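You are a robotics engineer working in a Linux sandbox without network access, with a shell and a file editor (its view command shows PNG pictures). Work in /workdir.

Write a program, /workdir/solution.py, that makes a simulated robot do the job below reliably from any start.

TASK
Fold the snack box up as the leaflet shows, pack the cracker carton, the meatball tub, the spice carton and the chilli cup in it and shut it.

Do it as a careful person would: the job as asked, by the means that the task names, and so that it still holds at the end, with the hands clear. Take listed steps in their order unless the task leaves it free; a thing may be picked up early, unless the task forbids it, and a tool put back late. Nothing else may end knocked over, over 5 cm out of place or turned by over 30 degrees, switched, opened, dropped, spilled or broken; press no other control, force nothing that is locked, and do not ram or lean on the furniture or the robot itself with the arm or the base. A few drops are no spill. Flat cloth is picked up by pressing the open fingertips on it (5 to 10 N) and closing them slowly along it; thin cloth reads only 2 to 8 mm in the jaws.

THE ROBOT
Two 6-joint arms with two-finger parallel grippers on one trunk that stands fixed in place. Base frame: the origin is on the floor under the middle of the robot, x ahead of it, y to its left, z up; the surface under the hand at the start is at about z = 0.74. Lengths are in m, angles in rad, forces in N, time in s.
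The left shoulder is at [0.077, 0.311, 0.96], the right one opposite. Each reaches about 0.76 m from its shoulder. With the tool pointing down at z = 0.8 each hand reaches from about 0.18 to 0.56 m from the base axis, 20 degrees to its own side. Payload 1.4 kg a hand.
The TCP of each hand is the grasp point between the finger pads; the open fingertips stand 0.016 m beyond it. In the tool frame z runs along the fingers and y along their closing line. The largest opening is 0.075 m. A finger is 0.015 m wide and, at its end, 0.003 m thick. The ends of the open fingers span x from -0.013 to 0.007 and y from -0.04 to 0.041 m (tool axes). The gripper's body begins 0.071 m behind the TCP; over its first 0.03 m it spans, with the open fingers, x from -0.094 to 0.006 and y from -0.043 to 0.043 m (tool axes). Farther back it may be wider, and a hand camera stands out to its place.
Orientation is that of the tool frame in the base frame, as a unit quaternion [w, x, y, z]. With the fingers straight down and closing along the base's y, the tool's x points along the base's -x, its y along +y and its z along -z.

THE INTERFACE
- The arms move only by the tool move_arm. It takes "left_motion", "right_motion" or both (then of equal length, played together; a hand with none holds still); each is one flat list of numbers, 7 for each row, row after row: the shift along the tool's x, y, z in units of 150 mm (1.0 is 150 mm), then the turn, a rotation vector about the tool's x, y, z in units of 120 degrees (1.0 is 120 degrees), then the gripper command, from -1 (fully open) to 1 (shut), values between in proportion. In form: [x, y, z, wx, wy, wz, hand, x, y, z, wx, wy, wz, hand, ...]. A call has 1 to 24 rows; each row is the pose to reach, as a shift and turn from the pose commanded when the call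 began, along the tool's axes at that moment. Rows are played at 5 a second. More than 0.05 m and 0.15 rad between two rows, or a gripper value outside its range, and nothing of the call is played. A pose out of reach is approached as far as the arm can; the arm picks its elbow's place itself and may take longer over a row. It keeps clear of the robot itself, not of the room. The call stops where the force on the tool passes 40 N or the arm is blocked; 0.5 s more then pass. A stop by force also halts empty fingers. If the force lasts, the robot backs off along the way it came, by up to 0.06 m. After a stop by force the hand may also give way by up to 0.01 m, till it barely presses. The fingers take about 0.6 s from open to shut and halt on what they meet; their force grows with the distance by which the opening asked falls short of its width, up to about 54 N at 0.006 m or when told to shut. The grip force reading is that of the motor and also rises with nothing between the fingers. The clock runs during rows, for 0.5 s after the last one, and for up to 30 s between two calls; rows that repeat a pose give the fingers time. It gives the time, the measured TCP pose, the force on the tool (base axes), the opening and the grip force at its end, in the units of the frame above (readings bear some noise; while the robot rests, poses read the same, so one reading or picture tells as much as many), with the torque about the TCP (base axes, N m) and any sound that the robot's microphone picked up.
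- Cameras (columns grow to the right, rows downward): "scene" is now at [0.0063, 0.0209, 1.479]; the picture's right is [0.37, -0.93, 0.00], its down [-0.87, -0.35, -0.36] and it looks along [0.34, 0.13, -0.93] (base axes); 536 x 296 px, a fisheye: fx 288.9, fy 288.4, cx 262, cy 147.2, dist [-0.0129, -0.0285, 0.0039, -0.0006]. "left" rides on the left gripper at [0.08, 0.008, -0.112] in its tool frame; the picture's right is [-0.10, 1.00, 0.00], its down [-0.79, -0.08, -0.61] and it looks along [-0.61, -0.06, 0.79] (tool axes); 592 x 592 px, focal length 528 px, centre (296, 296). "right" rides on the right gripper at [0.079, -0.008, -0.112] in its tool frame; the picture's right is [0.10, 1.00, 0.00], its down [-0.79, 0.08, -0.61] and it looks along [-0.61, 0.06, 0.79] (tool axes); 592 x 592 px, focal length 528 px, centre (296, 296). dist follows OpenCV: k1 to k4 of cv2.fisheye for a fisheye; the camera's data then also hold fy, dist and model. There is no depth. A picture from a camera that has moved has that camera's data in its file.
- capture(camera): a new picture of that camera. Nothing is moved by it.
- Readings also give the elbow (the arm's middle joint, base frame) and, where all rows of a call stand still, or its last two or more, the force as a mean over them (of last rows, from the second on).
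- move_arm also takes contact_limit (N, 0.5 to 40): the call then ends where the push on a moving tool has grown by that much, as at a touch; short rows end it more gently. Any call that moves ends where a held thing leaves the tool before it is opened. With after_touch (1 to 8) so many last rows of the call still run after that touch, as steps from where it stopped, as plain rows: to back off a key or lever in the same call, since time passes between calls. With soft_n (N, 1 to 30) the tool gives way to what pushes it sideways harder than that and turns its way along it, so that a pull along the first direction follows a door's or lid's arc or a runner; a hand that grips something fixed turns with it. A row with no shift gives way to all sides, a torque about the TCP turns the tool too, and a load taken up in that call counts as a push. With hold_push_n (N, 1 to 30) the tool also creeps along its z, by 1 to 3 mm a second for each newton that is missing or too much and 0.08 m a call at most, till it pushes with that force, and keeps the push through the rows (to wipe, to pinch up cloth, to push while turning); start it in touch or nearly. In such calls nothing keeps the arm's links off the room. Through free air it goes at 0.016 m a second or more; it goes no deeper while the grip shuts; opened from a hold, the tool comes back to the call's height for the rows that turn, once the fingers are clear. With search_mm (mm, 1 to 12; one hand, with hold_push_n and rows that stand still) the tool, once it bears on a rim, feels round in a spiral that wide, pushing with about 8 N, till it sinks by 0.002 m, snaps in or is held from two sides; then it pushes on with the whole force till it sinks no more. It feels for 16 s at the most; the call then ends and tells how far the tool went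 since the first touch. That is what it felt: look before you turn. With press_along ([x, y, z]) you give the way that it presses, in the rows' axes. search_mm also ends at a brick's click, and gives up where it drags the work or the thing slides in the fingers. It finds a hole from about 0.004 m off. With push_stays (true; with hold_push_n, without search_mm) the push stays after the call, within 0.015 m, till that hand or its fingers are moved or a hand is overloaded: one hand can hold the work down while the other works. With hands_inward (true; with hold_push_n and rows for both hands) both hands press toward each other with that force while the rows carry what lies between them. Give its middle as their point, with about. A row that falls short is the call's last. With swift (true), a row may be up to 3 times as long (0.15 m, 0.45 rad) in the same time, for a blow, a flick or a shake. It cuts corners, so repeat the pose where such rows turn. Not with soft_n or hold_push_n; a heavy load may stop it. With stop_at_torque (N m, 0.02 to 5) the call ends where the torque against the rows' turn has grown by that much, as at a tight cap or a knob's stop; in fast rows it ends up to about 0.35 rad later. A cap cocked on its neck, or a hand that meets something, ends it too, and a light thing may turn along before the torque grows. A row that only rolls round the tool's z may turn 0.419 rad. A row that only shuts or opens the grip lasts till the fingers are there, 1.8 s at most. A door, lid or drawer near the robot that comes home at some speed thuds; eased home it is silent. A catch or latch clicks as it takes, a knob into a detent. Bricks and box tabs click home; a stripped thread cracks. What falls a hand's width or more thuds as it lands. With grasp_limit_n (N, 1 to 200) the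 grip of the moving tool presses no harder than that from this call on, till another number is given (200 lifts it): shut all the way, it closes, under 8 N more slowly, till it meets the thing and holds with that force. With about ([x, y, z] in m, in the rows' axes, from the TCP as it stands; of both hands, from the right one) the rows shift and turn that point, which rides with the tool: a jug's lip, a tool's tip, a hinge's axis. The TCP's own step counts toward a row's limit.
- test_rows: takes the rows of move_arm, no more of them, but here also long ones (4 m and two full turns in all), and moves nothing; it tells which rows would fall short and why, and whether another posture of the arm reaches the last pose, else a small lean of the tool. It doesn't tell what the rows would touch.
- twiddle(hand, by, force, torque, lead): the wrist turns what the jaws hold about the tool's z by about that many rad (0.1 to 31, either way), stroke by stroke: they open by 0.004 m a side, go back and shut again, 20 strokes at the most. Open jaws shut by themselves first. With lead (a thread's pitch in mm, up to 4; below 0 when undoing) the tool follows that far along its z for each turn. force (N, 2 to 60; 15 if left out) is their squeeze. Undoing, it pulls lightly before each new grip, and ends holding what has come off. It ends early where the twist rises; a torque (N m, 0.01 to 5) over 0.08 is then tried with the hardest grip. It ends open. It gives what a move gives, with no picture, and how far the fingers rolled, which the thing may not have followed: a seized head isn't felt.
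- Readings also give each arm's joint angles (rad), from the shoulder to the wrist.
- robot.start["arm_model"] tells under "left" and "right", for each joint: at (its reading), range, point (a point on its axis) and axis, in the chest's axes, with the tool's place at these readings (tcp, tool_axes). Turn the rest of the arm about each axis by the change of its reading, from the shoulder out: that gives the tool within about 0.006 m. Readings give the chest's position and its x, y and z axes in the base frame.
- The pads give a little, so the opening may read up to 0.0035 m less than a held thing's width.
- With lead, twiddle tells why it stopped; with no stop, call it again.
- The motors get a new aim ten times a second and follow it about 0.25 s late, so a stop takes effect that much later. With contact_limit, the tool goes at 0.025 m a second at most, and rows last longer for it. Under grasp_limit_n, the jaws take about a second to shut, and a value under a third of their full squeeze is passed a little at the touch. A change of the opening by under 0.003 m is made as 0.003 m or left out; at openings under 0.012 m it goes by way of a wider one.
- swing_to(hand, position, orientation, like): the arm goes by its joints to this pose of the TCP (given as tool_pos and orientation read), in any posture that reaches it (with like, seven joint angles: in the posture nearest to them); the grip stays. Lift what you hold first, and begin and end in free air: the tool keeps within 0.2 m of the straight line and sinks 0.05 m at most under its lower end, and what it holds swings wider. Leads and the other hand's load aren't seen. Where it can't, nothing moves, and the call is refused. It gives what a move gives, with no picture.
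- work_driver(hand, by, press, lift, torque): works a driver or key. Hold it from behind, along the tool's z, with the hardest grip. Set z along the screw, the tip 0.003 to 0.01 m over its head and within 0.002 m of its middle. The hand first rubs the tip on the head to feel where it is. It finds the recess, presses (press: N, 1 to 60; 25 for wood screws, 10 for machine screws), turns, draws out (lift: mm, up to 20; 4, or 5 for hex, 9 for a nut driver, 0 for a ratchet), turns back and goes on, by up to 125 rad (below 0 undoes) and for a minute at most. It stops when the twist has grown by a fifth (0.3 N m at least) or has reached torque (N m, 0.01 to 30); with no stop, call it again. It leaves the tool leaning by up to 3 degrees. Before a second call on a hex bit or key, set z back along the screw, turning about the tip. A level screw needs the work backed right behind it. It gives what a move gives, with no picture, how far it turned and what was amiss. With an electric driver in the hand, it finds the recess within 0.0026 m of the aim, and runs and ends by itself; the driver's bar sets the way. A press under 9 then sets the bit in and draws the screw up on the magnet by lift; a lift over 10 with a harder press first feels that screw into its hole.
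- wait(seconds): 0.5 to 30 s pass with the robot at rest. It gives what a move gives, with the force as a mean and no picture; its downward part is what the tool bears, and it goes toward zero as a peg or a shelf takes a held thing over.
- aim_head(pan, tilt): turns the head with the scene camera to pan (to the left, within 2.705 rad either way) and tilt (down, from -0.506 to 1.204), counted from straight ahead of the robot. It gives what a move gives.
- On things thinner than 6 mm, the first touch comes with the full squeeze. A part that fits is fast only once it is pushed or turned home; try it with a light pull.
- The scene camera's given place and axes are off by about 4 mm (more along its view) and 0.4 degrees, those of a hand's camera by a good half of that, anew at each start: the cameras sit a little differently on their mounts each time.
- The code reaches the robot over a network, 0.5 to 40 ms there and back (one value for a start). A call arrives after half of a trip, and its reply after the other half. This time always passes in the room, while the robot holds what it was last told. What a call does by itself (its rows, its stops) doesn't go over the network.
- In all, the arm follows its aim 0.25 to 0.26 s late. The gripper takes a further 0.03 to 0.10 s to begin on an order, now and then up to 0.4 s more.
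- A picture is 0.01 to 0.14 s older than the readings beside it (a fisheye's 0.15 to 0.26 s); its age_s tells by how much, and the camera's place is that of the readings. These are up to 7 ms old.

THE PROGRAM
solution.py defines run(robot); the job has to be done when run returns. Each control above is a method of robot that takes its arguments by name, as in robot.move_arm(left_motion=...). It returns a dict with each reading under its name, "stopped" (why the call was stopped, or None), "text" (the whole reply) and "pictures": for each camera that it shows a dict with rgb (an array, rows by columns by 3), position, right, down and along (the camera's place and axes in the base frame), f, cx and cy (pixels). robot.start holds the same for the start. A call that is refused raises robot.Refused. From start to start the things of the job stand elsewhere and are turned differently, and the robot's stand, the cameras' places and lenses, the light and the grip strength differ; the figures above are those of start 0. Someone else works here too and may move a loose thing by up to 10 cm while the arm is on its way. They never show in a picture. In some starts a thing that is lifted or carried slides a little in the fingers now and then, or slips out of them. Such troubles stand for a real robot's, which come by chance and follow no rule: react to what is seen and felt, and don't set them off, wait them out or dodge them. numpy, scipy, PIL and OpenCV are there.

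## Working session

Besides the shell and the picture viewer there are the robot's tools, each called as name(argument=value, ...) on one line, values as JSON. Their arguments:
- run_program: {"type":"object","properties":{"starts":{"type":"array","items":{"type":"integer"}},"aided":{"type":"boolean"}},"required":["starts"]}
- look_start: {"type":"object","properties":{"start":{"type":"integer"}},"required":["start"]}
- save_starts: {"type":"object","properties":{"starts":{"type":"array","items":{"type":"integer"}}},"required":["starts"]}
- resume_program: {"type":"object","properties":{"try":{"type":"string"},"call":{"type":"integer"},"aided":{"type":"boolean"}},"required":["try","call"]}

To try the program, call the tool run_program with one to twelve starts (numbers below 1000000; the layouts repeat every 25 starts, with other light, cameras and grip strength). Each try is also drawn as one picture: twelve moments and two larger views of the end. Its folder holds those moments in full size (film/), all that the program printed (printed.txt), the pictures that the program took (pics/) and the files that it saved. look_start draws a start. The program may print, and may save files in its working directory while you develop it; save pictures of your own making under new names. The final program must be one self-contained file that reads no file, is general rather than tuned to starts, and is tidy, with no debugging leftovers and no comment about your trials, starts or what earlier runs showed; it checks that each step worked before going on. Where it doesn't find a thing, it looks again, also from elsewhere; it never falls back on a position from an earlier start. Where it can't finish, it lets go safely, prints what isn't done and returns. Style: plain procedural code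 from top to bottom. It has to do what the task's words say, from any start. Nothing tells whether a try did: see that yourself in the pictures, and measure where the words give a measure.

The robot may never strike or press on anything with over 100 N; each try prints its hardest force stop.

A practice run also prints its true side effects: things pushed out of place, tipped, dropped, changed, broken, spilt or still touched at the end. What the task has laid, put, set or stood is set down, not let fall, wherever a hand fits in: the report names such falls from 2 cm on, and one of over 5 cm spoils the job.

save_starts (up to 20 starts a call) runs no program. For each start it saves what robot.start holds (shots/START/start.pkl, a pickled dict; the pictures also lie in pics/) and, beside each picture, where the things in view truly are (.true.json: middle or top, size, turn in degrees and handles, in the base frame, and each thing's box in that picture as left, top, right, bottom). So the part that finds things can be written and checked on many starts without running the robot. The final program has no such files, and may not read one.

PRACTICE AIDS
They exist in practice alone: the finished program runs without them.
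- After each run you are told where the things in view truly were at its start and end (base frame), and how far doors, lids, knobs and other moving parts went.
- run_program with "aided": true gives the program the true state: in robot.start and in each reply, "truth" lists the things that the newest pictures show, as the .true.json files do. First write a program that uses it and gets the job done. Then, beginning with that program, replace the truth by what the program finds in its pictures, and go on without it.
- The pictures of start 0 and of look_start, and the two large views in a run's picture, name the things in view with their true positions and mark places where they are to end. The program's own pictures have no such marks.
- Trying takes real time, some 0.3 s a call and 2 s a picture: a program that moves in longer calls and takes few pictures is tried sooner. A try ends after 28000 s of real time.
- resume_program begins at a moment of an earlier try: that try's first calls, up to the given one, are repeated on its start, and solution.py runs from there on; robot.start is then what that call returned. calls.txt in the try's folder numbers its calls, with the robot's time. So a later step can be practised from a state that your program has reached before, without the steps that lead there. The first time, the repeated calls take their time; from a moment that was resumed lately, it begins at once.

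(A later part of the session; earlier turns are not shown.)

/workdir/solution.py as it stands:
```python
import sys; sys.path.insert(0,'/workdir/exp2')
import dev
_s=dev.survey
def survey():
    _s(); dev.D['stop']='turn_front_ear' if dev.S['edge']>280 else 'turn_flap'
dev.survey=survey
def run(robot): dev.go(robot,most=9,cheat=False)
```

run_program(starts=[122,118,143,18,60,110,1005,93], aided=true)

```text
start 122: the program ran to its end; ended at 1564 s after 712 calls; force stops 0; side effects: none; picture: runs/138_start122/film.png
truly, at the start (base frame, m): snack box middle [0.485, -0.117, 0.741], turned 167.0 degrees; cracker carton middle [0.507, 0.205, 0.761], turned 142.0 degrees; snack box inside top [0.485, -0.118, 0.743], turned 167.0 degrees; meatball tub middle [0.681, 0.329, 0.762], turned 142.0 degrees; spice carton middle [0.6, 0.227, 0.76], turned 142.0 degrees; chilli cup middle [0.582, 0.325, 0.761], turned 142.0 degrees; snack box right side middle [0.372, -0.091, 0.741], turned to 0.0 degrees (shut 90.0, open 0.0); snack box right front ear middle [0.396, 0.014, 0.741], turned to -0.0 degrees (shut 90.0, open 0.0); snack box right back ear middle [0.349, -0.194, 0.741], turned to 0.0 degrees (shut 90.0, open 0.0); snack box right lid wing middle [0.335, -0.298, 0.741], turned to 0.0 degrees (shut 90.0, open 0.0); snack box front wall middle [0.509, -0.013, 0.741], turned to -0.0 degrees (shut 90.0, open 0.0); snack box back wall middle [0.462, -0.22, 0.741], turned to -0.0 degrees (shut 90.0, open 0.0); snack box wall top middle [0.515, 0.014, 0.741], turned to -0.0 degrees (shut 90.0, open 0.0); snack box inner wall middle [0.522, 0.041, 0.741], turned to -0.0 degrees (shut 90.0, open 0.0); goods board middle [0.591, 0.272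, 0.746], turned 142.0 degrees; snack box lid middle [0.439, -0.319, 0.741], turned to 0.0 degrees (shut 90.0, open 0.0)
truly, at the end (base frame, m): snack box middle [0.444, -0.176, 0.741], turned -177.0 degrees; cracker carton middle [0.507, 0.205, 0.761], turned 142.0 degrees; snack box inside top [0.444, -0.177, 0.743], turned -177.0 degrees; meatball tub middle [0.681, 0.329, 0.762], turned 142.0 degrees; spice carton middle [0.6, 0.227, 0.76], turned 142.0 degrees; chilli cup middle [0.582, 0.325, 0.761], turned 142.0 degrees; snack box lid flap middle [0.453, -0.357, 0.931], turned to 1.1 degrees (shut 90.0, open 0.0); snack box right lid wing middle [0.363, -0.312, 0.85], turned to 87.9 degrees (shut 90.0, open 0.0); snack box lid middle [0.452, -0.325, 0.84], turned to 36.9 degrees (shut 90.0, open 0.0)
truly, parts that move: snack box right side turns from 90 (shut) to 0 (open) degrees: 0 at the start, 0 to 143 on the way, 89.1 at the end; snack box right front ear turns from 90 (shut) to 0 (open) degrees: -0 at the start, -12.5 to 115 on the way, 89.6 at the end; snack box right back ear turns from 90 (shut) to 0 (open) degrees: 0 at the start, -12.7 to 172 on the way, 90.9 at the end; snack box right lid wing turns from 90 (shut) to 0 (open) degrees: 0 at the start, -1.5 to 168.1 on the way, 87.9 at the end; snack box front wall turns from 90 (shut) to 0 (open) degrees: -0 at the start, -1.4 to 91.5 on the way, 89.4 at the end; snack box back wall turns from 90 (shut) to 0 (open) degrees: -0 at the start, -2.3 to 73.5 on the way, 33 at the end; snack box wall top turns from 90 (shut) to 0 (open) degrees: -0 at the start, -0.1 to 97.3 on the way, 86.8 at the end; snack box inner wall turns from 90 (shut) to 0 (open) degrees: -0 at the start, -0 to 109.5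 on the way, 92.3 at the end

start 118: the program ran to its end; ended at 594 s after 281 calls; force stops 0; side effects: none; picture: runs/138_start118/film.png
truly, at the start (base frame, m): snack box middle [0.496, -0.228, 0.741], turned 167.0 degrees; cracker carton middle [0.488, 0.103, 0.761], turned 96.0 degrees; snack box inside top [0.495, -0.23, 0.743], turned 167.0 degrees; meatball tub middle [0.698, 0.064, 0.762], turned 96.0 degrees; spice carton middle [0.569, 0.051, 0.76], turned 96.0 degrees; chilli cup middle [0.626, 0.133, 0.761], turned 96.0 degrees; snack box right side middle [0.382, -0.203, 0.741], turned to 0.0 degrees (shut 90.0, open 0.0); snack box right front ear middle [0.406, -0.098, 0.741], turned to -0.0 degrees (shut 90.0, open 0.0); snack box right back ear middle [0.36, -0.307, 0.741], turned to 0.0 degrees (shut 90.0, open 0.0); snack box front wall middle [0.519, -0.125, 0.741], turned to -0.0 degrees (shut 90.0, open 0.0); snack box wall top middle [0.525, -0.098, 0.741], turned to -0.0 degrees (shut 90.0, open 0.0); snack box inner wall middle [0.531, -0.071, 0.741], turned to 0.0 degrees (shut 90.0, open 0.0); snack box back wall middle [0.473, -0.332, 0.741], turned to -0.0 degrees (shut 90.0, open 0.0); snack box right lid wing middle [0.347, -0.411, 0.741], turned to 0.0 degrees (shut 90.0, open 0.0); snack box left side middle [0.609, -0.254, 0.741], turned to 0.0 degrees (shut 90.0, open 0.0); snack box left front ear middle [0.632, -0.149, 0.741], turned to -0.0 degrees (shut 90.0, open 0.0)
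truly, at the end (base frame, m): snack box middle [0.376, -0.246, 0.742], turned 177.0 degrees; cracker carton middle [0.488, 0.103, 0.761], turned 96.0 degrees; snack box inside top [0.376, -0.248, 0.743], turned 177.0 degrees; meatball tub middle [0.698, 0.064, 0.762], turned 96.0 degrees; spice carton middle [0.569, 0.051, 0.76], turned 96.0 degrees; chilli cup middle [0.626, 0.133, 0.761], turned 96.0 degrees; snack box right lid wing middle [0.258, -0.451, 0.742], turned to 0.3 degrees (shut 90.0, open 0.0); snack box lid flap middle [0.359, -0.55, 0.742], turned to 0.5 degrees (shut 90.0, open 0.0); snack box lid middle [0.364, -0.453, 0.741], turned to 0.0 degrees (shut 90.0, open 0.0); snack box right back ear middle [0.273, -0.347, 0.765], turned to -0.8 degrees (shut 90.0, open 0.0); snack box back wall middle [0.37, -0.352, 0.742], turned to -0.0 degrees (shut 90.0, open 0.0); snack box left lid wing middle [0.47, -0.462, 0.742], turned to 0.0 degrees (shut 90.0, open 0.0)
truly, parts that move: snack box right side turns from 90 (shut) to 0 (open) degrees: 0 at the start, 0 to 142.6 on the way, 79.2 at the end; snack box right front ear turns from 90 (shut) to 0 (open) degrees: -0 at the start, -12.1 to 1 on the way, -0.8 at the end; snack box right back ear turns from 90 (shut) to 0 (open) degrees: 0 at the start, -12.2 to 1.4 on the way, -0.8 at the end; snack box front wall turns from 90 (shut) to 0 (open) degrees: -0 at the start, -0 to 1.2 on the way, 0.1 at the end; snack box wall top turns from 90 (shut) to 0 (open) degrees: -0 at the start, -0 to 0.8 on the way, 0.8 at the end; snack box inner wall turns from 90 (shut) to 0 (open) degrees: 0 at the start, 0 to 0 on the way, 0 at the end; snack box back wall turns from 90 (shut) to 0 (open) degrees: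 -0 at the start, -1.7 to 0.1 on the way, -0 at the end; snack box right lid wing turns from 90 (shut) to 0 (open) degrees: 0 at the start, 0 to 0.3 on the way, 0.3 at the end

start 143: the program ran to its end; ended at 579 s after 275 calls; force stops 0; side effects: none; picture: runs/138_start143/film.png
truly, at the start (base frame, m): snack box middle [0.496, -0.228, 0.741], turned 167.0 degrees; cracker carton middle [0.488, 0.104, 0.761], turned 96.0 degrees; meatball tub middle [0.698, 0.065, 0.762], turned 96.0 degrees; spice carton middle [0.569, 0.052, 0.76], turned 96.0 degrees; chilli cup middle [0.626, 0.133, 0.761], turned 96.0 degrees; snack box right front ear middle [0.406, -0.098, 0.741], turned to -0.0 degrees (shut 90.0, open 0.0); snack box right side middle [0.382, -0.203, 0.741], turned to 0.0 degrees (shut 90.0, open 0.0); snack box right back ear middle [0.36, -0.306, 0.741], turned to 0.0 degrees (shut 90.0, open 0.0); snack box front wall middle [0.519, -0.125, 0.741], turned to -0.0 degrees (shut 90.0, open 0.0); snack box wall top middle [0.525, -0.097, 0.741], turned to -0.0 degrees (shut 90.0, open 0.0); snack box inner wall middle [0.531, -0.071, 0.741], turned to 0.0 degrees (shut 90.0, open 0.0); snack box back wall middle [0.473, -0.332, 0.741], turned to -0.0 degrees (shut 90.0, open 0.0); goods board middle [0.595, 0.089, 0.746], turned 96.0 degrees; snack box right lid wing middle [0.347, -0.411, 0.741], turned to 0.0 degrees (shut 90.0, open 0.0); snack box left front ear middle [0.632, -0.148, 0.741], turned to -0.0 degrees (shut 90.0, open 0.0); snack box left side middle [0.609, -0.253, 0.741], turned to 0.0 degrees (shut 90.0, open 0.0)
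truly, at the end (base frame, m): snack box middle [0.371, -0.251, 0.742], turned 176.0 degrees; cracker carton middle [0.488, 0.104, 0.761], turned 96.0 degrees; snack box inside top [0.371, -0.253, 0.743], turned 176.0 degrees; meatball tub middle [0.698, 0.065, 0.762], turned 96.0 degrees; spice carton middle [0.569, 0.052, 0.76], turned 96.0 degrees; chilli cup middle [0.626, 0.133, 0.761], turned 96.0 degrees; snack box right lid wing middle [0.25, -0.453, 0.742], turned to 0.0 degrees (shut 90.0, open 0.0); snack box lid flap middle [0.348, -0.554, 0.742], turned to 0.8 degrees (shut 90.0, open 0.0); snack box lid middle [0.356, -0.458, 0.741], turned to 0.0 degrees (shut 90.0, open 0.0); snack box right back ear middle [0.266, -0.349, 0.765], turned to -0.8 degrees (shut 90.0, open 0.0); snack box back wall middle [0.363, -0.357, 0.742], turned to -0.0 degrees (shut 90.0, open 0.0); snack box left lid wing middle [0.461, -0.469, 0.742], turned to 0.0 degrees (shut 90.0, open 0.0); snack box left back ear middle [0.459, -0.364, 0.766], turned to -1.0 degrees (shut 90.0, open 0.0); snack box right side middle [0.275, -0.244, 0.766], turned to 78.1 degrees (shut 90.0, open 0.0)
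truly, parts that move: snack box right front ear turns from 90 (shut) to 0 (open) degrees: -0 at the start, -9.7 to 0.7 on the way, -0.9 at the end; snack box right side turns from 90 (shut) to 0 (open) degrees: 0 at the start, 0 to 141.5 on the way, 78.1 at the end; snack box right back ear turns from 90 (shut) to 0 (open) degrees: 0 at the start, -9.8 to 1.3 on the way, -0.8 at the end; snack box front wall turns from 90 (shut) to 0 (open) degrees: -0 at the start, -0 to 1 on the way, 0.1 at the end; snack box wall top turns from 90 (shut) to 0 (open) degrees: -0 at the start, -0 to 1.1 on the way, 1.1 at the end; snack box inner wall turns from 90 (shut) to 0 (open) degrees: 0 at the start, 0 to 0.1 on the way, 0.1 at the end; snack box back wall turns from 90 (shut) to 0 (open) degrees: -0 at the start, -1.9 to -0 on the way, -0 at the end; snack box right lid wing turns from 90 (shut) to 0 (open) degrees: 0 at the start, 0 to 0 on the way, 0 at the end

start 18: the program ran to its end; ended at 533 s after 254 calls; force stops 0; side effects: none; picture: runs/138_start18/film.png
truly, at the start (base frame, m): snack box middle [0.496, -0.228, 0.741], turned 167.0 degrees; cracker carton middle [0.488, 0.103, 0.761], turned 96.0 degrees; snack box inside top [0.495, -0.23, 0.743], turned 167.0 degrees; meatball tub middle [0.698, 0.064, 0.762], turned 96.0 degrees; spice carton middle [0.569, 0.051, 0.76], turned 96.0 degrees; chilli cup middle [0.626, 0.133, 0.761], turned 96.0 degrees; snack box right side middle [0.382, -0.203, 0.741], turned to 0.0 degrees (shut 90.0, open 0.0); snack box right front ear middle [0.406, -0.098, 0.741], turned to -0.0 degrees (shut 90.0, open 0.0); snack box right back ear middle [0.36, -0.307, 0.741], turned to 0.0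 degrees (shut 90.0, open 0.0); snack box front wall middle [0.519, -0.125, 0.741], turned to -0.0 degrees (shut 90.0, open 0.0); snack box wall top middle [0.525, -0.098, 0.741], turned to -0.0 degrees (shut 90.0, open 0.0); snack box back wall middle [0.473, -0.332, 0.741], turned to -0.0 degrees (shut 90.0, open 0.0); snack box inner wall middle [0.531, -0.071, 0.741], turned to 0.0 degrees (shut 90.0, open 0.0); snack box right lid wing middle [0.347, -0.411, 0.741], turned to 0.0 degrees (shut 90.0, open 0.0); snack box left side middle [0.609, -0.254, 0.741], turned to 0.0 degrees (shut 90.0, open 0.0); snack box lid middle [0.451, -0.431, 0.741], turned to 0.0 degrees (shut 90.0, open 0.0)
truly, at the end (base frame, m): snack box middle [0.382, -0.248, 0.742], turned 177.0 degrees; cracker carton middle [0.488, 0.103, 0.761], turned 96.0 degrees; snack box inside top [0.382, -0.25, 0.743], turned 177.0 degrees; meatball tub middle [0.698, 0.064, 0.762], turned 96.0 degrees; spice carton middle [0.569, 0.051, 0.76], turned 96.0 degrees; chilli cup middle [0.626, 0.133, 0.761], turned 96.0 degrees; snack box right lid wing middle [0.264, -0.452, 0.742], turned to 0.1 degrees (shut 90.0, open 0.0); snack box lid flap middle [0.364, -0.551, 0.742], turned to 0.6 degrees (shut 90.0, open 0.0); snack box lid middle [0.37, -0.455, 0.741], turned to 0.0 degrees (shut 90.0, open 0.0); snack box right back ear middle [0.279, -0.348, 0.765], turned to -1.5 degrees (shut 90.0, open 0.0); snack box back wall middle [0.376, -0.354, 0.742], turned to -0.0 degrees (shut 90.0, open 0.0); snack box left lid wing middle [0.475, -0.464, 0.742], turned to 0.1 degrees (shut 90.0, open 0.0)
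truly, parts that move: snack box right side turns from 90 (shut) to 0 (open) degrees: 0 at the start, 0 to 143 on the way, 78.8 at the end; snack box right front ear turns from 90 (shut) to 0 (open) degrees: -0 at the start, -13 to 0.8 on the way, -1.3 at the end; snack box right back ear turns from 90 (shut) to 0 (open) degrees: 0 at the start, -13.1 to 2.1 on the way, -1.5 at the end; snack box front wall turns from 90 (shut) to 0 (open) degrees: -0 at the start, -0 to 0.8 on the way, 0.1 at the end; snack box wall top turns from 90 (shut) to 0 (open) degrees: -0 at the start, -0 to 1.3 on the way, 1.2 at the end; snack box back wall turns from 90 (shut) to 0 (open) degrees: -0 at the start, -2.6 to 0.1 on the way, -0 at the end; snack box inner wall turns from 90 (shut) to 0 (open) degrees: 0 at the start, 0 to 0.1 on the way, 0.1 at the end; snack box right lid wing turns from 90 (shut) to 0 (open) degrees: 0 at the start, 0 to 0.1 on the way, 0.1 at the end

start 60: the program ran to its end; ended at 585 s after 274 calls; force stops 0; side effects: none; picture: runs/138_start60/film.png
truly, at the start (base frame, m): snack box middle [0.435, -0.17, 0.741], turned 175.0 degrees; cracker carton middle [0.682, 0.206, 0.761], turned -81.0 degrees; meatball tub middle [0.47, 0.232, 0.762], turned -81.0 degrees; spice carton middle [0.598, 0.253, 0.76], turned -81.0 degrees; chilli cup middle [0.547, 0.168, 0.761], turned -81.0 degrees; snack box right front ear middle [0.329, -0.053, 0.741], turned to -0.0 degrees (shut 90.0, open 0.0); snack box right side middle [0.319, -0.16, 0.741], turned to 0.0 degrees (shut 90.0, open 0.0); snack box front wall middle [0.444, -0.065, 0.741], turned to -0.0 degrees (shut 90.0, open 0.0); snack box wall top middle [0.447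, -0.037, 0.741], turned to -0.0 degrees (shut 90.0, open 0.0); snack box inner wall middle [0.449, -0.009, 0.741], turned to 0.0 degrees (shut 90.0, open 0.0); snack box right back ear middle [0.309, -0.265, 0.741], turned to 0.0 degrees (shut 90.0, open 0.0); snack box back wall middle [0.425, -0.276, 0.741], turned to -0.0 degrees (shut 90.0, open 0.0); snack box left front ear middle [0.56, -0.074, 0.741], turned to -0.0 degrees (shut 90.0, open 0.0); snack box right lid wing middle [0.31, -0.37, 0.741], turned to 0.0 degrees (shut 90.0, open 0.0); snack box left side middle [0.55, -0.181, 0.741], turned to 0.0 degrees (shut 90.0, open 0.0); snack box lid middle [0.415, -0.377, 0.741], turned to 0.0 degrees (shut 90.0, open 0.0)
truly, at the end (base frame, m): snack box middle [0.379, -0.245, 0.742], turned 176.0 degrees; cracker carton middle [0.682, 0.206, 0.761], turned -81.0 degrees; snack box inside top [0.379, -0.247, 0.743], turned 176.0 degrees; meatball tub middle [0.47, 0.232, 0.762], turned -81.0 degrees; spice carton middle [0.598, 0.253, 0.76], turned -81.0 degrees; chilli cup middle [0.547, 0.168, 0.761], turned -81.0 degrees; snack box right lid wing middle [0.26, -0.449, 0.742], turned to 0.1 degrees (shut 90.0, open 0.0); snack box lid flap middle [0.36, -0.549, 0.742], turned to 0.2 degrees (shut 90.0, open 0.0); snack box lid middle [0.366, -0.452, 0.741], turned to 0.0 degrees (shut 90.0, open 0.0); snack box right back ear middle [0.276, -0.345, 0.765], turned to -1.8 degrees (shut 90.0, open 0.0); snack box back wall middle [0.372, -0.351, 0.742], turned to -0.0 degrees (shut 90.0, open 0.0); snack box left lid wing middle [0.471, -0.462, 0.742], turned to 0.1 degrees (shut 90.0, open 0.0)
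truly, parts that move: snack box right front ear turns from 90 (shut) to 0 (open) degrees: -0 at the start, -13.1 to 0.6 on the way, -1.5 at the end; snack box right side turns from 90 (shut) to 0 (open) degrees: 0 at the start, 0 to 143.2 on the way, 79.2 at the end; snack box front wall turns from 90 (shut) to 0 (open) degrees: -0 at the start, -0 to 0.6 on the way, 0 at the end; snack box wall top turns from 90 (shut) to 0 (open) degrees: -0 at the start, -0 to 1.2 on the way, 1.2 at the end; snack box inner wall turns from 90 (shut) to 0 (open) degrees: 0 at the start, 0 to 0 on the way, 0 at the end; snack box right back ear turns from 90 (shut) to 0 (open) degrees: 0 at the start, -13.3 to 0.7 on the way, -1.8 at the end; snack box back wall turns from 90 (shut) to 0 (open) degrees: -0 at the start, -2.4 to 0.1 on the way, -0 at the end; snack box left front ear turns from 90 (shut) to 0 (open) degrees: -0 at the start, -12.6 to 1.3 on the way, -1.6 at the end

start 110: the program ran to its end; ended at 579 s after 273 calls; force stops 0; side effects: none; picture: runs/138_start110/film.png
truly, at the start (base frame, m): snack box middle [0.435, -0.17, 0.741], turned 175.0 degrees; cracker carton middle [0.682, 0.206, 0.761], turned -81.0 degrees; meatball tub middle [0.47, 0.232, 0.762], turned -81.0 degrees; spice carton middle [0.598, 0.253, 0.76], turned -81.0 degrees; chilli cup middle [0.547, 0.168, 0.761], turned -81.0 degrees; snack box right front ear middle [0.329, -0.053, 0.741], turned to -0.0 degrees (shut 90.0, open 0.0); snack box right side middle [0.319, -0.16, 0.741], turned to 0.0 degrees (shut 90.0, open 0.0); snack box right back ear middle [0.309, -0.265, 0.741], turned to 0.0 degrees (shut 90.0, open 0.0); snack box front wall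 middle [0.444, -0.065, 0.741], turned to -0.0 degrees (shut 90.0, open 0.0); snack box wall top middle [0.447, -0.037, 0.741], turned to -0.0 degrees (shut 90.0, open 0.0); snack box inner wall middle [0.449, -0.009, 0.741], turned to 0.0 degrees (shut 90.0, open 0.0); snack box back wall middle [0.425, -0.276, 0.741], turned to -0.0 degrees (shut 90.0, open 0.0); snack box right lid wing middle [0.31, -0.37, 0.741], turned to 0.0 degrees (shut 90.0, open 0.0); snack box left front ear middle [0.56, -0.074, 0.741], turned to -0.0 degrees (shut 90.0, open 0.0); snack box left side middle [0.55, -0.181, 0.741], turned to 0.0 degrees (shut 90.0, open 0.0); snack box lid middle [0.415, -0.377, 0.741], turned to 0.0 degrees (shut 90.0, open 0.0)
truly, at the end (base frame, m): snack box middle [0.383, -0.244, 0.742], turned 178.0 degrees; cracker carton middle [0.682, 0.206, 0.761], turned -81.0 degrees; snack box inside top [0.383, -0.246, 0.743], turned 178.0 degrees; meatball tub middle [0.47, 0.232, 0.762], turned -81.0 degrees; spice carton middle [0.598, 0.253, 0.76], turned -81.0 degrees; chilli cup middle [0.547, 0.168, 0.761], turned -81.0 degrees; snack box right lid wing middle [0.269, -0.45, 0.742], turned to 0.1 degrees (shut 90.0, open 0.0); snack box lid flap middle [0.371, -0.548, 0.742], turned to 0.3 degrees (shut 90.0, open 0.0); snack box lid middle [0.375, -0.451, 0.741], turned to 0.0 degrees (shut 90.0, open 0.0); snack box right back ear middle [0.282, -0.346, 0.765], turned to -1.2 degrees (shut 90.0, open 0.0); snack box back wall middle [0.379, -0.35, 0.742], turned to -0.0 degrees (shut 90.0, open 0.0); snack box left lid wing middle [0.48, -0.459, 0.742], turned to 0.1 degrees (shut 90.0, open 0.0)
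truly, parts that move: snack box right front ear turns from 90 (shut) to 0 (open) degrees: -0 at the start, -12.5 to 0.8 on the way, -0.8 at the end; snack box right side turns from 90 (shut) to 0 (open) degrees: 0 at the start, 0 to 142.8 on the way, 79.2 at the end; snack box right back ear turns from 90 (shut) to 0 (open) degrees: 0 at the start, -12.7 to 1 on the way, -1.2 at the end; snack box front wall turns from 90 (shut) to 0 (open) degrees: -0 at the start, -0 to 0.8 on the way, 0.1 at the end; snack box wall top turns from 90 (shut) to 0 (open) degrees: -0 at the start, -0 to 0.5 on the way, 0.5 at the end; snack box inner wall turns from 90 (shut) to 0 (open) degrees: 0 at the start, 0 to 0 on the way, -0 at the end; snack box back wall turns from 90 (shut) to 0 (open) degrees: -0 at the start, -2 to 0.1 on the way, -0 at the end; snack box right lid wing turns from 90 (shut) to 0 (open) degrees: 0 at the start, 0 to 0.1 on the way, 0.1 at the end

start 1005: the program ran to its end; ended at 543 s after 250 calls; force stops 0; side effects: none; picture: runs/138_start1005/film.png
truly, at the start (base frame, m): snack box middle [0.527, -0.183, 0.741], turned 151.0 degrees; cracker carton middle [0.509, 0.14, 0.761], turned 173.0 degrees; snack box inside top [0.526, -0.184, 0.743], turned 151.0 degrees; meatball tub middle [0.593, 0.336, 0.762], turned 173.0 degrees; spice carton middle [0.578, 0.207, 0.76], turned 173.0 degrees; chilli cup middle [0.511, 0.281, 0.761], turned 173.0 degrees; snack box right side middle [0.426, -0.127, 0.741], turned to 0.0 degrees (shut 90.0, open 0.0); snack box right back ear middle [0.375, -0.219, 0.741], turned to 0.0 degrees (shut 90.0, open 0.0); snack box right front ear middle [0.478, -0.033, 0.741], turned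 to -0.0 degrees (shut 90.0, open 0.0); snack box right lid wing middle [0.333, -0.316, 0.741], turned to 0.0 degrees (shut 90.0, open 0.0); goods board middle [0.547, 0.241, 0.746], turned 173.0 degrees; snack box back wall middle [0.476, -0.276, 0.741], turned to -0.0 degrees (shut 90.0, open 0.0); snack box front wall middle [0.579, -0.09, 0.741], turned to -0.0 degrees (shut 90.0, open 0.0); snack box lid middle [0.427, -0.364, 0.741], turned to 0.0 degrees (shut 90.0, open 0.0); snack box wall top middle [0.592, -0.066, 0.741], turned to -0.0 degrees (shut 90.0, open 0.0); snack box inner wall middle [0.606, -0.042, 0.741], turned to 0.0 degrees (shut 90.0, open 0.0)
truly, at the end (base frame, m): snack box middle [0.374, -0.241, 0.742], turned 176.0 degrees; cracker carton middle [0.509, 0.14, 0.761], turned 173.0 degrees; snack box inside top [0.374, -0.243, 0.743], turned 176.0 degrees; meatball tub middle [0.593, 0.336, 0.762], turned 173.0 degrees; spice carton middle [0.578, 0.207, 0.76], turned 173.0 degrees; chilli cup middle [0.511, 0.281, 0.761], turned 173.0 degrees; snack box right lid wing middle [0.254, -0.444, 0.742], turned to 0.0 degrees (shut 90.0, open 0.0); snack box lid flap middle [0.354, -0.544, 0.742], turned to 0.3 degrees (shut 90.0, open 0.0); snack box lid middle [0.36, -0.448, 0.741], turned to 0.0 degrees (shut 90.0, open 0.0); snack box right back ear middle [0.269, -0.34, 0.765], turned to -2.6 degrees (shut 90.0, open 0.0); snack box back wall middle [0.367, -0.347, 0.742], turned to -0.0 degrees (shut 90.0, open 0.0); snack box left lid wing middle [0.465, -0.458, 0.742], turned to 0.1 degrees (shut 90.0, open 0.0)
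truly, parts that move: snack box right side turns from 90 (shut) to 0 (open) degrees: 0 at the start, 0 to 143.6 on the way, 78.9 at the end; snack box right back ear turns from 90 (shut) to 0 (open) degrees: 0 at the start, -14.2 to 1.7 on the way, -2.6 at the end; snack box right front ear turns from 90 (shut) to 0 (open) degrees: -0 at the start, -14.1 to 0.7 on the way, -3.1 at the end; snack box right lid wing turns from 90 (shut) to 0 (open) degrees: 0 at the start, 0 to 0 on the way, 0 at the end; snack box back wall turns from 90 (shut) to 0 (open) degrees: -0 at the start, -2.5 to 0.1 on the way, -0 at the end; snack box front wall turns from 90 (shut) to 0 (open) degrees: -0 at the start, -0 to 0.7 on the way, 0 at the end; snack box lid turns from 90 (shut) to 0 (open) degrees: 0 at the start, -0.2 to 1.8 on the way, 0 at the end; snack box wall top turns from 90 (shut) to 0 (open) degrees: -0 at the start, -0 to 0.5 on the way, 0.5 at the end

start 93: the program ran to its end; ended at 530 s after 253 calls; force stops 0; side effects: none; picture: runs/138_start93/film.png
truly, at the start (base frame, m): snack box middle [0.496, -0.228, 0.741], turned 167.0 degrees; cracker carton middle [0.488, 0.103, 0.761], turned 96.0 degrees; snack box inside top [0.495, -0.23, 0.743], turned 167.0 degrees; meatball tub middle [0.698, 0.064, 0.762], turned 96.0 degrees; spice carton middle [0.569, 0.051, 0.76], turned 96.0 degrees; chilli cup middle [0.626, 0.133, 0.761], turned 96.0 degrees; snack box right side middle [0.382, -0.203, 0.741], turned to 0.0 degrees (shut 90.0, open 0.0); snack box right front ear middle [0.406, -0.098, 0.741], turned to -0.0 degrees (shut 90.0, open 0.0); snack box right back ear middle [0.36, -0.307, 0.741], turned to 0.0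 degrees (shut 90.0, open 0.0); snack box front wall middle [0.519, -0.125, 0.741], turned to -0.0 degrees (shut 90.0, open 0.0); snack box wall top middle [0.525, -0.098, 0.741], turned to -0.0 degrees (shut 90.0, open 0.0); snack box back wall middle [0.473, -0.332, 0.741], turned to -0.0 degrees (shut 90.0, open 0.0); snack box inner wall middle [0.531, -0.071, 0.741], turned to 0.0 degrees (shut 90.0, open 0.0); snack box right lid wing middle [0.347, -0.411, 0.741], turned to 0.0 degrees (shut 90.0, open 0.0); snack box left side middle [0.609, -0.254, 0.741], turned to 0.0 degrees (shut 90.0, open 0.0); snack box lid middle [0.451, -0.431, 0.741], turned to 0.0 degrees (shut 90.0, open 0.0)
truly, at the end (base frame, m): snack box middle [0.37, -0.255, 0.742], turned 176.0 degrees; cracker carton middle [0.488, 0.103, 0.761], turned 96.0 degrees; snack box inside top [0.37, -0.256, 0.743], turned 176.0 degrees; meatball tub middle [0.698, 0.064, 0.762], turned 96.0 degrees; spice carton middle [0.569, 0.051, 0.76], turned 96.0 degrees; chilli cup middle [0.626, 0.133, 0.761], turned 96.0 degrees; snack box right lid wing middle [0.249, -0.456, 0.742], turned to 0.0 degrees (shut 90.0, open 0.0); snack box lid flap middle [0.348, -0.557, 0.742], turned to 0.4 degrees (shut 90.0, open 0.0); snack box lid middle [0.355, -0.461, 0.741], turned to 0.0 degrees (shut 90.0, open 0.0); snack box right back ear middle [0.266, -0.353, 0.765], turned to -1.4 degrees (shut 90.0, open 0.0); snack box back wall middle [0.362, -0.36, 0.742], turned to -0.0 degrees (shut 90.0, open 0.0); snack box left lid wing middle [0.46, -0.472, 0.742], turned to 0.1 degrees (shut 90.0, open 0.0); snack box left back ear middle [0.459, -0.367, 0.765], turned to -2.3 degrees (shut 90.0, open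 0.0)
truly, parts that move: snack box right side turns from 90 (shut) to 0 (open) degrees: 0 at the start, 0 to 143.1 on the way, 79 at the end; snack box right front ear turns from 90 (shut) to 0 (open) degrees: -0 at the start, -13.3 to 0.7 on the way, -0.9 at the end; snack box right back ear turns from 90 (shut) to 0 (open) degrees: 0 at the start, -13.4 to 0.9 on the way, -1.4 at the end; snack box front wall turns from 90 (shut) to 0 (open) degrees: -0 at the start, -0 to 0.6 on the way, 0.1 at the end; snack box wall top turns from 90 (shut) to 0 (open) degrees: -0 at the start, -0 to 1.2 on the way, 1.2 at the end; snack box back wall turns from 90 (shut) to 0 (open) degrees: -0 at the start, -2.6 to 0.1 on the way, -0 at the end; snack box inner wall turns from 90 (shut) to 0 (open) degrees: 0 at the start, 0 to 0.1 on the way, 0.1 at the end; snack box right lid wing turns from 90 (shut) to 0 (open) degrees: 0 at the start, 0 to 0 on the way, 0 at the end
```

```bash
cd /workdir; cp tmp/sol_136.py solution.py; for d in runs/138_*; do echo $d; grep -E -A1 "_side near|Trying" $d/log.txt | grep -E "Sn=|Trying" | head -4| cut -c1-150; done; grep -E "wing|Trying|>>" -A1 runs/138_start122/log.txt | cut -c1-220; grep cal runs/138_start122/log.txt
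```

```text
runs/138_start1005
# 112 lift_side near 148 t=323 Sn=17 Eff=1 Efn=1 Ebn=1 box 485 -235 y1 z1 t0 | off [ 0.3  1.5 -0. ]  20s
# 148 raise_side near 175 t=384 Sn=80 Eff=1 Efn=-2 Ebn=-3 box 494 -236 y2 z1 t0 | off [0.1 0.5 0.7]  18s
# 175 shift_box [ 380. -235.    0.] 191 t=416 Sn=79 Eff=1 Efn=-2 Ebn=-3 box 380 -233 y0 z1 t0 | off [0.8 1.3 0.4]  14s
runs/138_start110
# 107 lift_side near Trying again: the fingertips did not catch the back ear
# 138 lift_side near 171 t=361 Sf=1 Sn=18 Eff=1 Efn=1 Ebn=1 box 469 -238 y1 z1 t0 | off [ 0.4 -0.7  0.2]  19s
# 171 raise_side near 197 t=423 Sf=1 Sn=79 Eff=1 Efn=-1 Ebn=-1 box 478 -239 y3 z1 t0 | off [-0.   0.2  0.7]  20s
# 197 shift_box [ 380. -235.    0.] 213 t=457 Sf=1 Sn=79 Eff=1 Efn=-1 Ebn=-1 box 388 -237 y0 z1 t0 | off [ 1.7 -0.3  1. ]  17s
runs/138_start118
# 110 lift_side near 146 t=300 Sn=16 Eff=1 Efn=1 Ebn=1 box 481 -242 y0 z1 t0 | off [-0.9  1.3  0.6]  22s
# 177 raise_side near 204 t=433 Sn=79 Eff=1 Efn=-1 WT=1 Ebn=-1 box 502 -242 y7 z1 t0 | off [0.1 1.4 0.6]  21s
# 204 shift_box [ 380. -244.    0.] 220 t=468 Sn=79 Eff=1 Efn=-1 WT=1 Ebn=-1 box 383 -243 y0 z1 t0 | off [1.4 0.7 0.3]  16s
runs/138_start122
# 117 lift_side near 152 t=340 Sf=1 Sn=21 Eff=1 Efn=1 Ebn=1 box 420 -238 y-1 z1 t0 | off [ 0.2 -1.  -0.1]  19s
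# 152 raise_side near 178 t=400 Sf=1 Sn=80 Eff=1 Efn=-1 Ebn=-1 LF=1 box 427 -240 y0 z1 t0 | off [ 0.6 -0.1  0.6]  21s
# 178 shift_box [ 380. -235.    0.] 194 t=438 Sf=1 Sn=79 Eff=1 Efn=-1 Ebn=-1 LF=1 box 384 -237 y0 z1 t0 | off [ 0.6 -0.1  0. ]  17s
runs/138_start143
# 109 lift_side near 145 t=302 Sn=16 Eff=1 Efn=1 Ebn=1 box 480 -245 y1 z1 t0 | off [-0.7  0.9 -0. ]  23s
# 145 raise_side near Trying again: the jaws did not catch the near side
171 t=358 Sn=29 Eff=1 WT=1 Ebn=1 box 492 -245 y5 z1 t0 | off [-0.8 -0.6 -0.2]  21s
# 171 raise_side near 198 t=421 Sn=79 Eff=1 Efn=-1 WT=1 Ebn=-1 box 496 -245 y6 z1 t0 | off [0.1 0.8 0.5]  21s
runs/138_start18
# 111 lift_side near 147 t=308 Sn=16 Eff=1 Efn=1 Ebn=1 box 477 -244 y0 z1 t0 | off [-0.   0.8  0.7]  21s
# 147 raise_side near 174 t=370 Sn=79 Eff=1 Efn=-1 WT=1 Ebn=-2 box 488 -244 y3 z1 t0 | off [-0.8  0.4  0.8]  18s
# 174 shift_box [ 380. -246.    0.] 190 t=405 Sn=79 Eff=1 Efn=-1 WT=1 Ebn=-2 box 392 -244 y1 z1 t0 | off [1.6 1.2 0.3]  16s
runs/138_start60
# 107 lift_side near Trying again: the fingertips did not catch the back ear
# 138 lift_side near 172 t=362 Sf=1 Sn=15 Eff=1 Ebn=1 box 469 -238 y1 z1 t0 | off [-0.4 -0.3  0.1]  18s
# 172 raise_side near 198 t=424 Sf=1 Sn=79 Eff=1 Efn=-2 Ebn=-2 box 479 -239 y3 z1 t0 | off [-0.5  0.3  0.9]  21s
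# 198 shift_box [ 380. -235.    0.] 214 t=458 Sf=1 Sn=79 Eff=1 Efn=-2 Ebn=-2 box 388 -240 y1 z1 t0 | off [ 0.6  0.8 -0. ]  17s
runs/138_start93
# 113 lift_side near 149 t=308 Sn=16 Eff=1 Efn=1 Ebn=1 box 477 -247 y1 z1 t0 | off [ 0.3  0.2 -0.4]  21s
# 149 raise_side near 176 t=370 Sn=79 Eff=1 Efn=-1 WT=1 Ebn=-1 box 485 -250 y2 z1 t0 | off [0.3 0.7 0.2]  18s
# 176 shift_box [ 380. -240.    0.] 192 t=405 Sn=79 Eff=1 Efn=-1 WT=1 Ebn=-1 box 380 -246 y0 z1 t0 | off [1.  0.9 0.3]  17s
  >> 391 roll_front_wall:167>shove:362 stopped in row 1 (left hand): the held thing left the tool; the commanded pose is now the measured one

  >> 403 roll_front_wall:168>seat_tabs:196 heard: click, click
421 t=883 Sf=89 Sn=89 Eff=90 Efn=90 FW=90 WT=81 IW=98 Ebf=-2 Ebn=-1 LF=1 box 379 -203 y0 z1 t0 | off [-0.4 -0.7  0.1] {'Efn': -13, 'Eff': -11} 30s
--
# 583 turn_wing far 611 t=1328 Sf=91 Sn=89 Eff=90 Efn=90 FW=89 WT=87 IW=92 Ebf=91 Ebn=91 BW=34 L=38 Wf=53 LF=1 box 381 -206 y-17 z0 t0 | off [ 0.8 -2.  -0.2] {'WT': -6, 'IW': 6, 'Wf': 3} 26s
# 611 flatten_wing far 636 t=1386 Sf=91 Sn=89 Eff=90 Efn=90 FW=89 WT=87 IW=92 Ebf=91 Ebn=91 BW=35 L=38 Wf=91 LF=1 box 375 -206 y-19 z0 t0 | off [-0.1 -2.   0.5] {'WT': -6, 'IW': 6, 'BW': 5, 'L': -7, 'LF': 4} 23s
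# 636 shift_box [ 425. -190.   -3.] 656 t=1440 Sf=90 Sn=89 Eff=90 Efn=90 FW=89 WT=87 IW=92 Ebf=91 Ebn=91 BW=34 L=37 Wf=91 LF=1 box 432 -193 y-4 z0 t0 | off [ 1.1 -1.1  0.3] {'WT': -6, 'IW': 6, 'Wf': -4} 24s
# 656 turn_wing near 685 t=1500 Sf=90 Sn=89 Eff=90 Efn=90 FW=89 WT=87 IW=92 Ebf=91 Ebn=91 BW=33 L=35 Wf=91 Wn=50 LF=1 box 430 -183 y1 z0 t0 | off [-0.1  0.1  0.6] {'WT': -6, 'IW': 6} 23s
# 685 flatten_wing near 710 t=1559 Sf=90 Sn=89 Eff=90 Efn=90 FW=89 WT=87 IW=92 Ebf=91 Ebn=91 BW=33 L=37 Wf=91 Wn=88 LF=1 box 444 -176 y3 z0 t0 | off [0.3 0.2 0.3] {'WT': -6, 'IW': 6} 20s
Stopped because dev stop - not done: folding it up, packing the goods, shutting it
28 cal left 5 (972, 1299) joints [-0.6 -0.2 -0.3 -5.1 -0.2  1.7] base [-34.7  -2.9  -0.2] lag [0.2 0.7 0.3 0.3 0.3 0.3] nudge 0.18 61s
43 cal right 6 (1065, 1182) joints [ 0.4  0.2  0.3  0.7 -0.9 -3.9] base [ 2.2 -1.4  1.2] lag [0.3 0.7 0.5 0.5 0.3 0.2] nudge 0.33 31s
91 cal left 11 (2451, 2652) joints [-0.7  0.6 -0.8 -6.4  0.   1.3] base [-36.8  -1.2   4.6] lag [0.1 0.8 0.4 0.  0.3 0.2] nudge 0.51 49s
115 cal right 11 (1640, 1830) joints [ 0.3 -0.5  0.3  0.9 -0.9 -4. ] base [ 3.8  0.5 -1.6] lag [0.1 0.6 0.3 0.1 0.4 0. ] nudge 0.35 45s
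```

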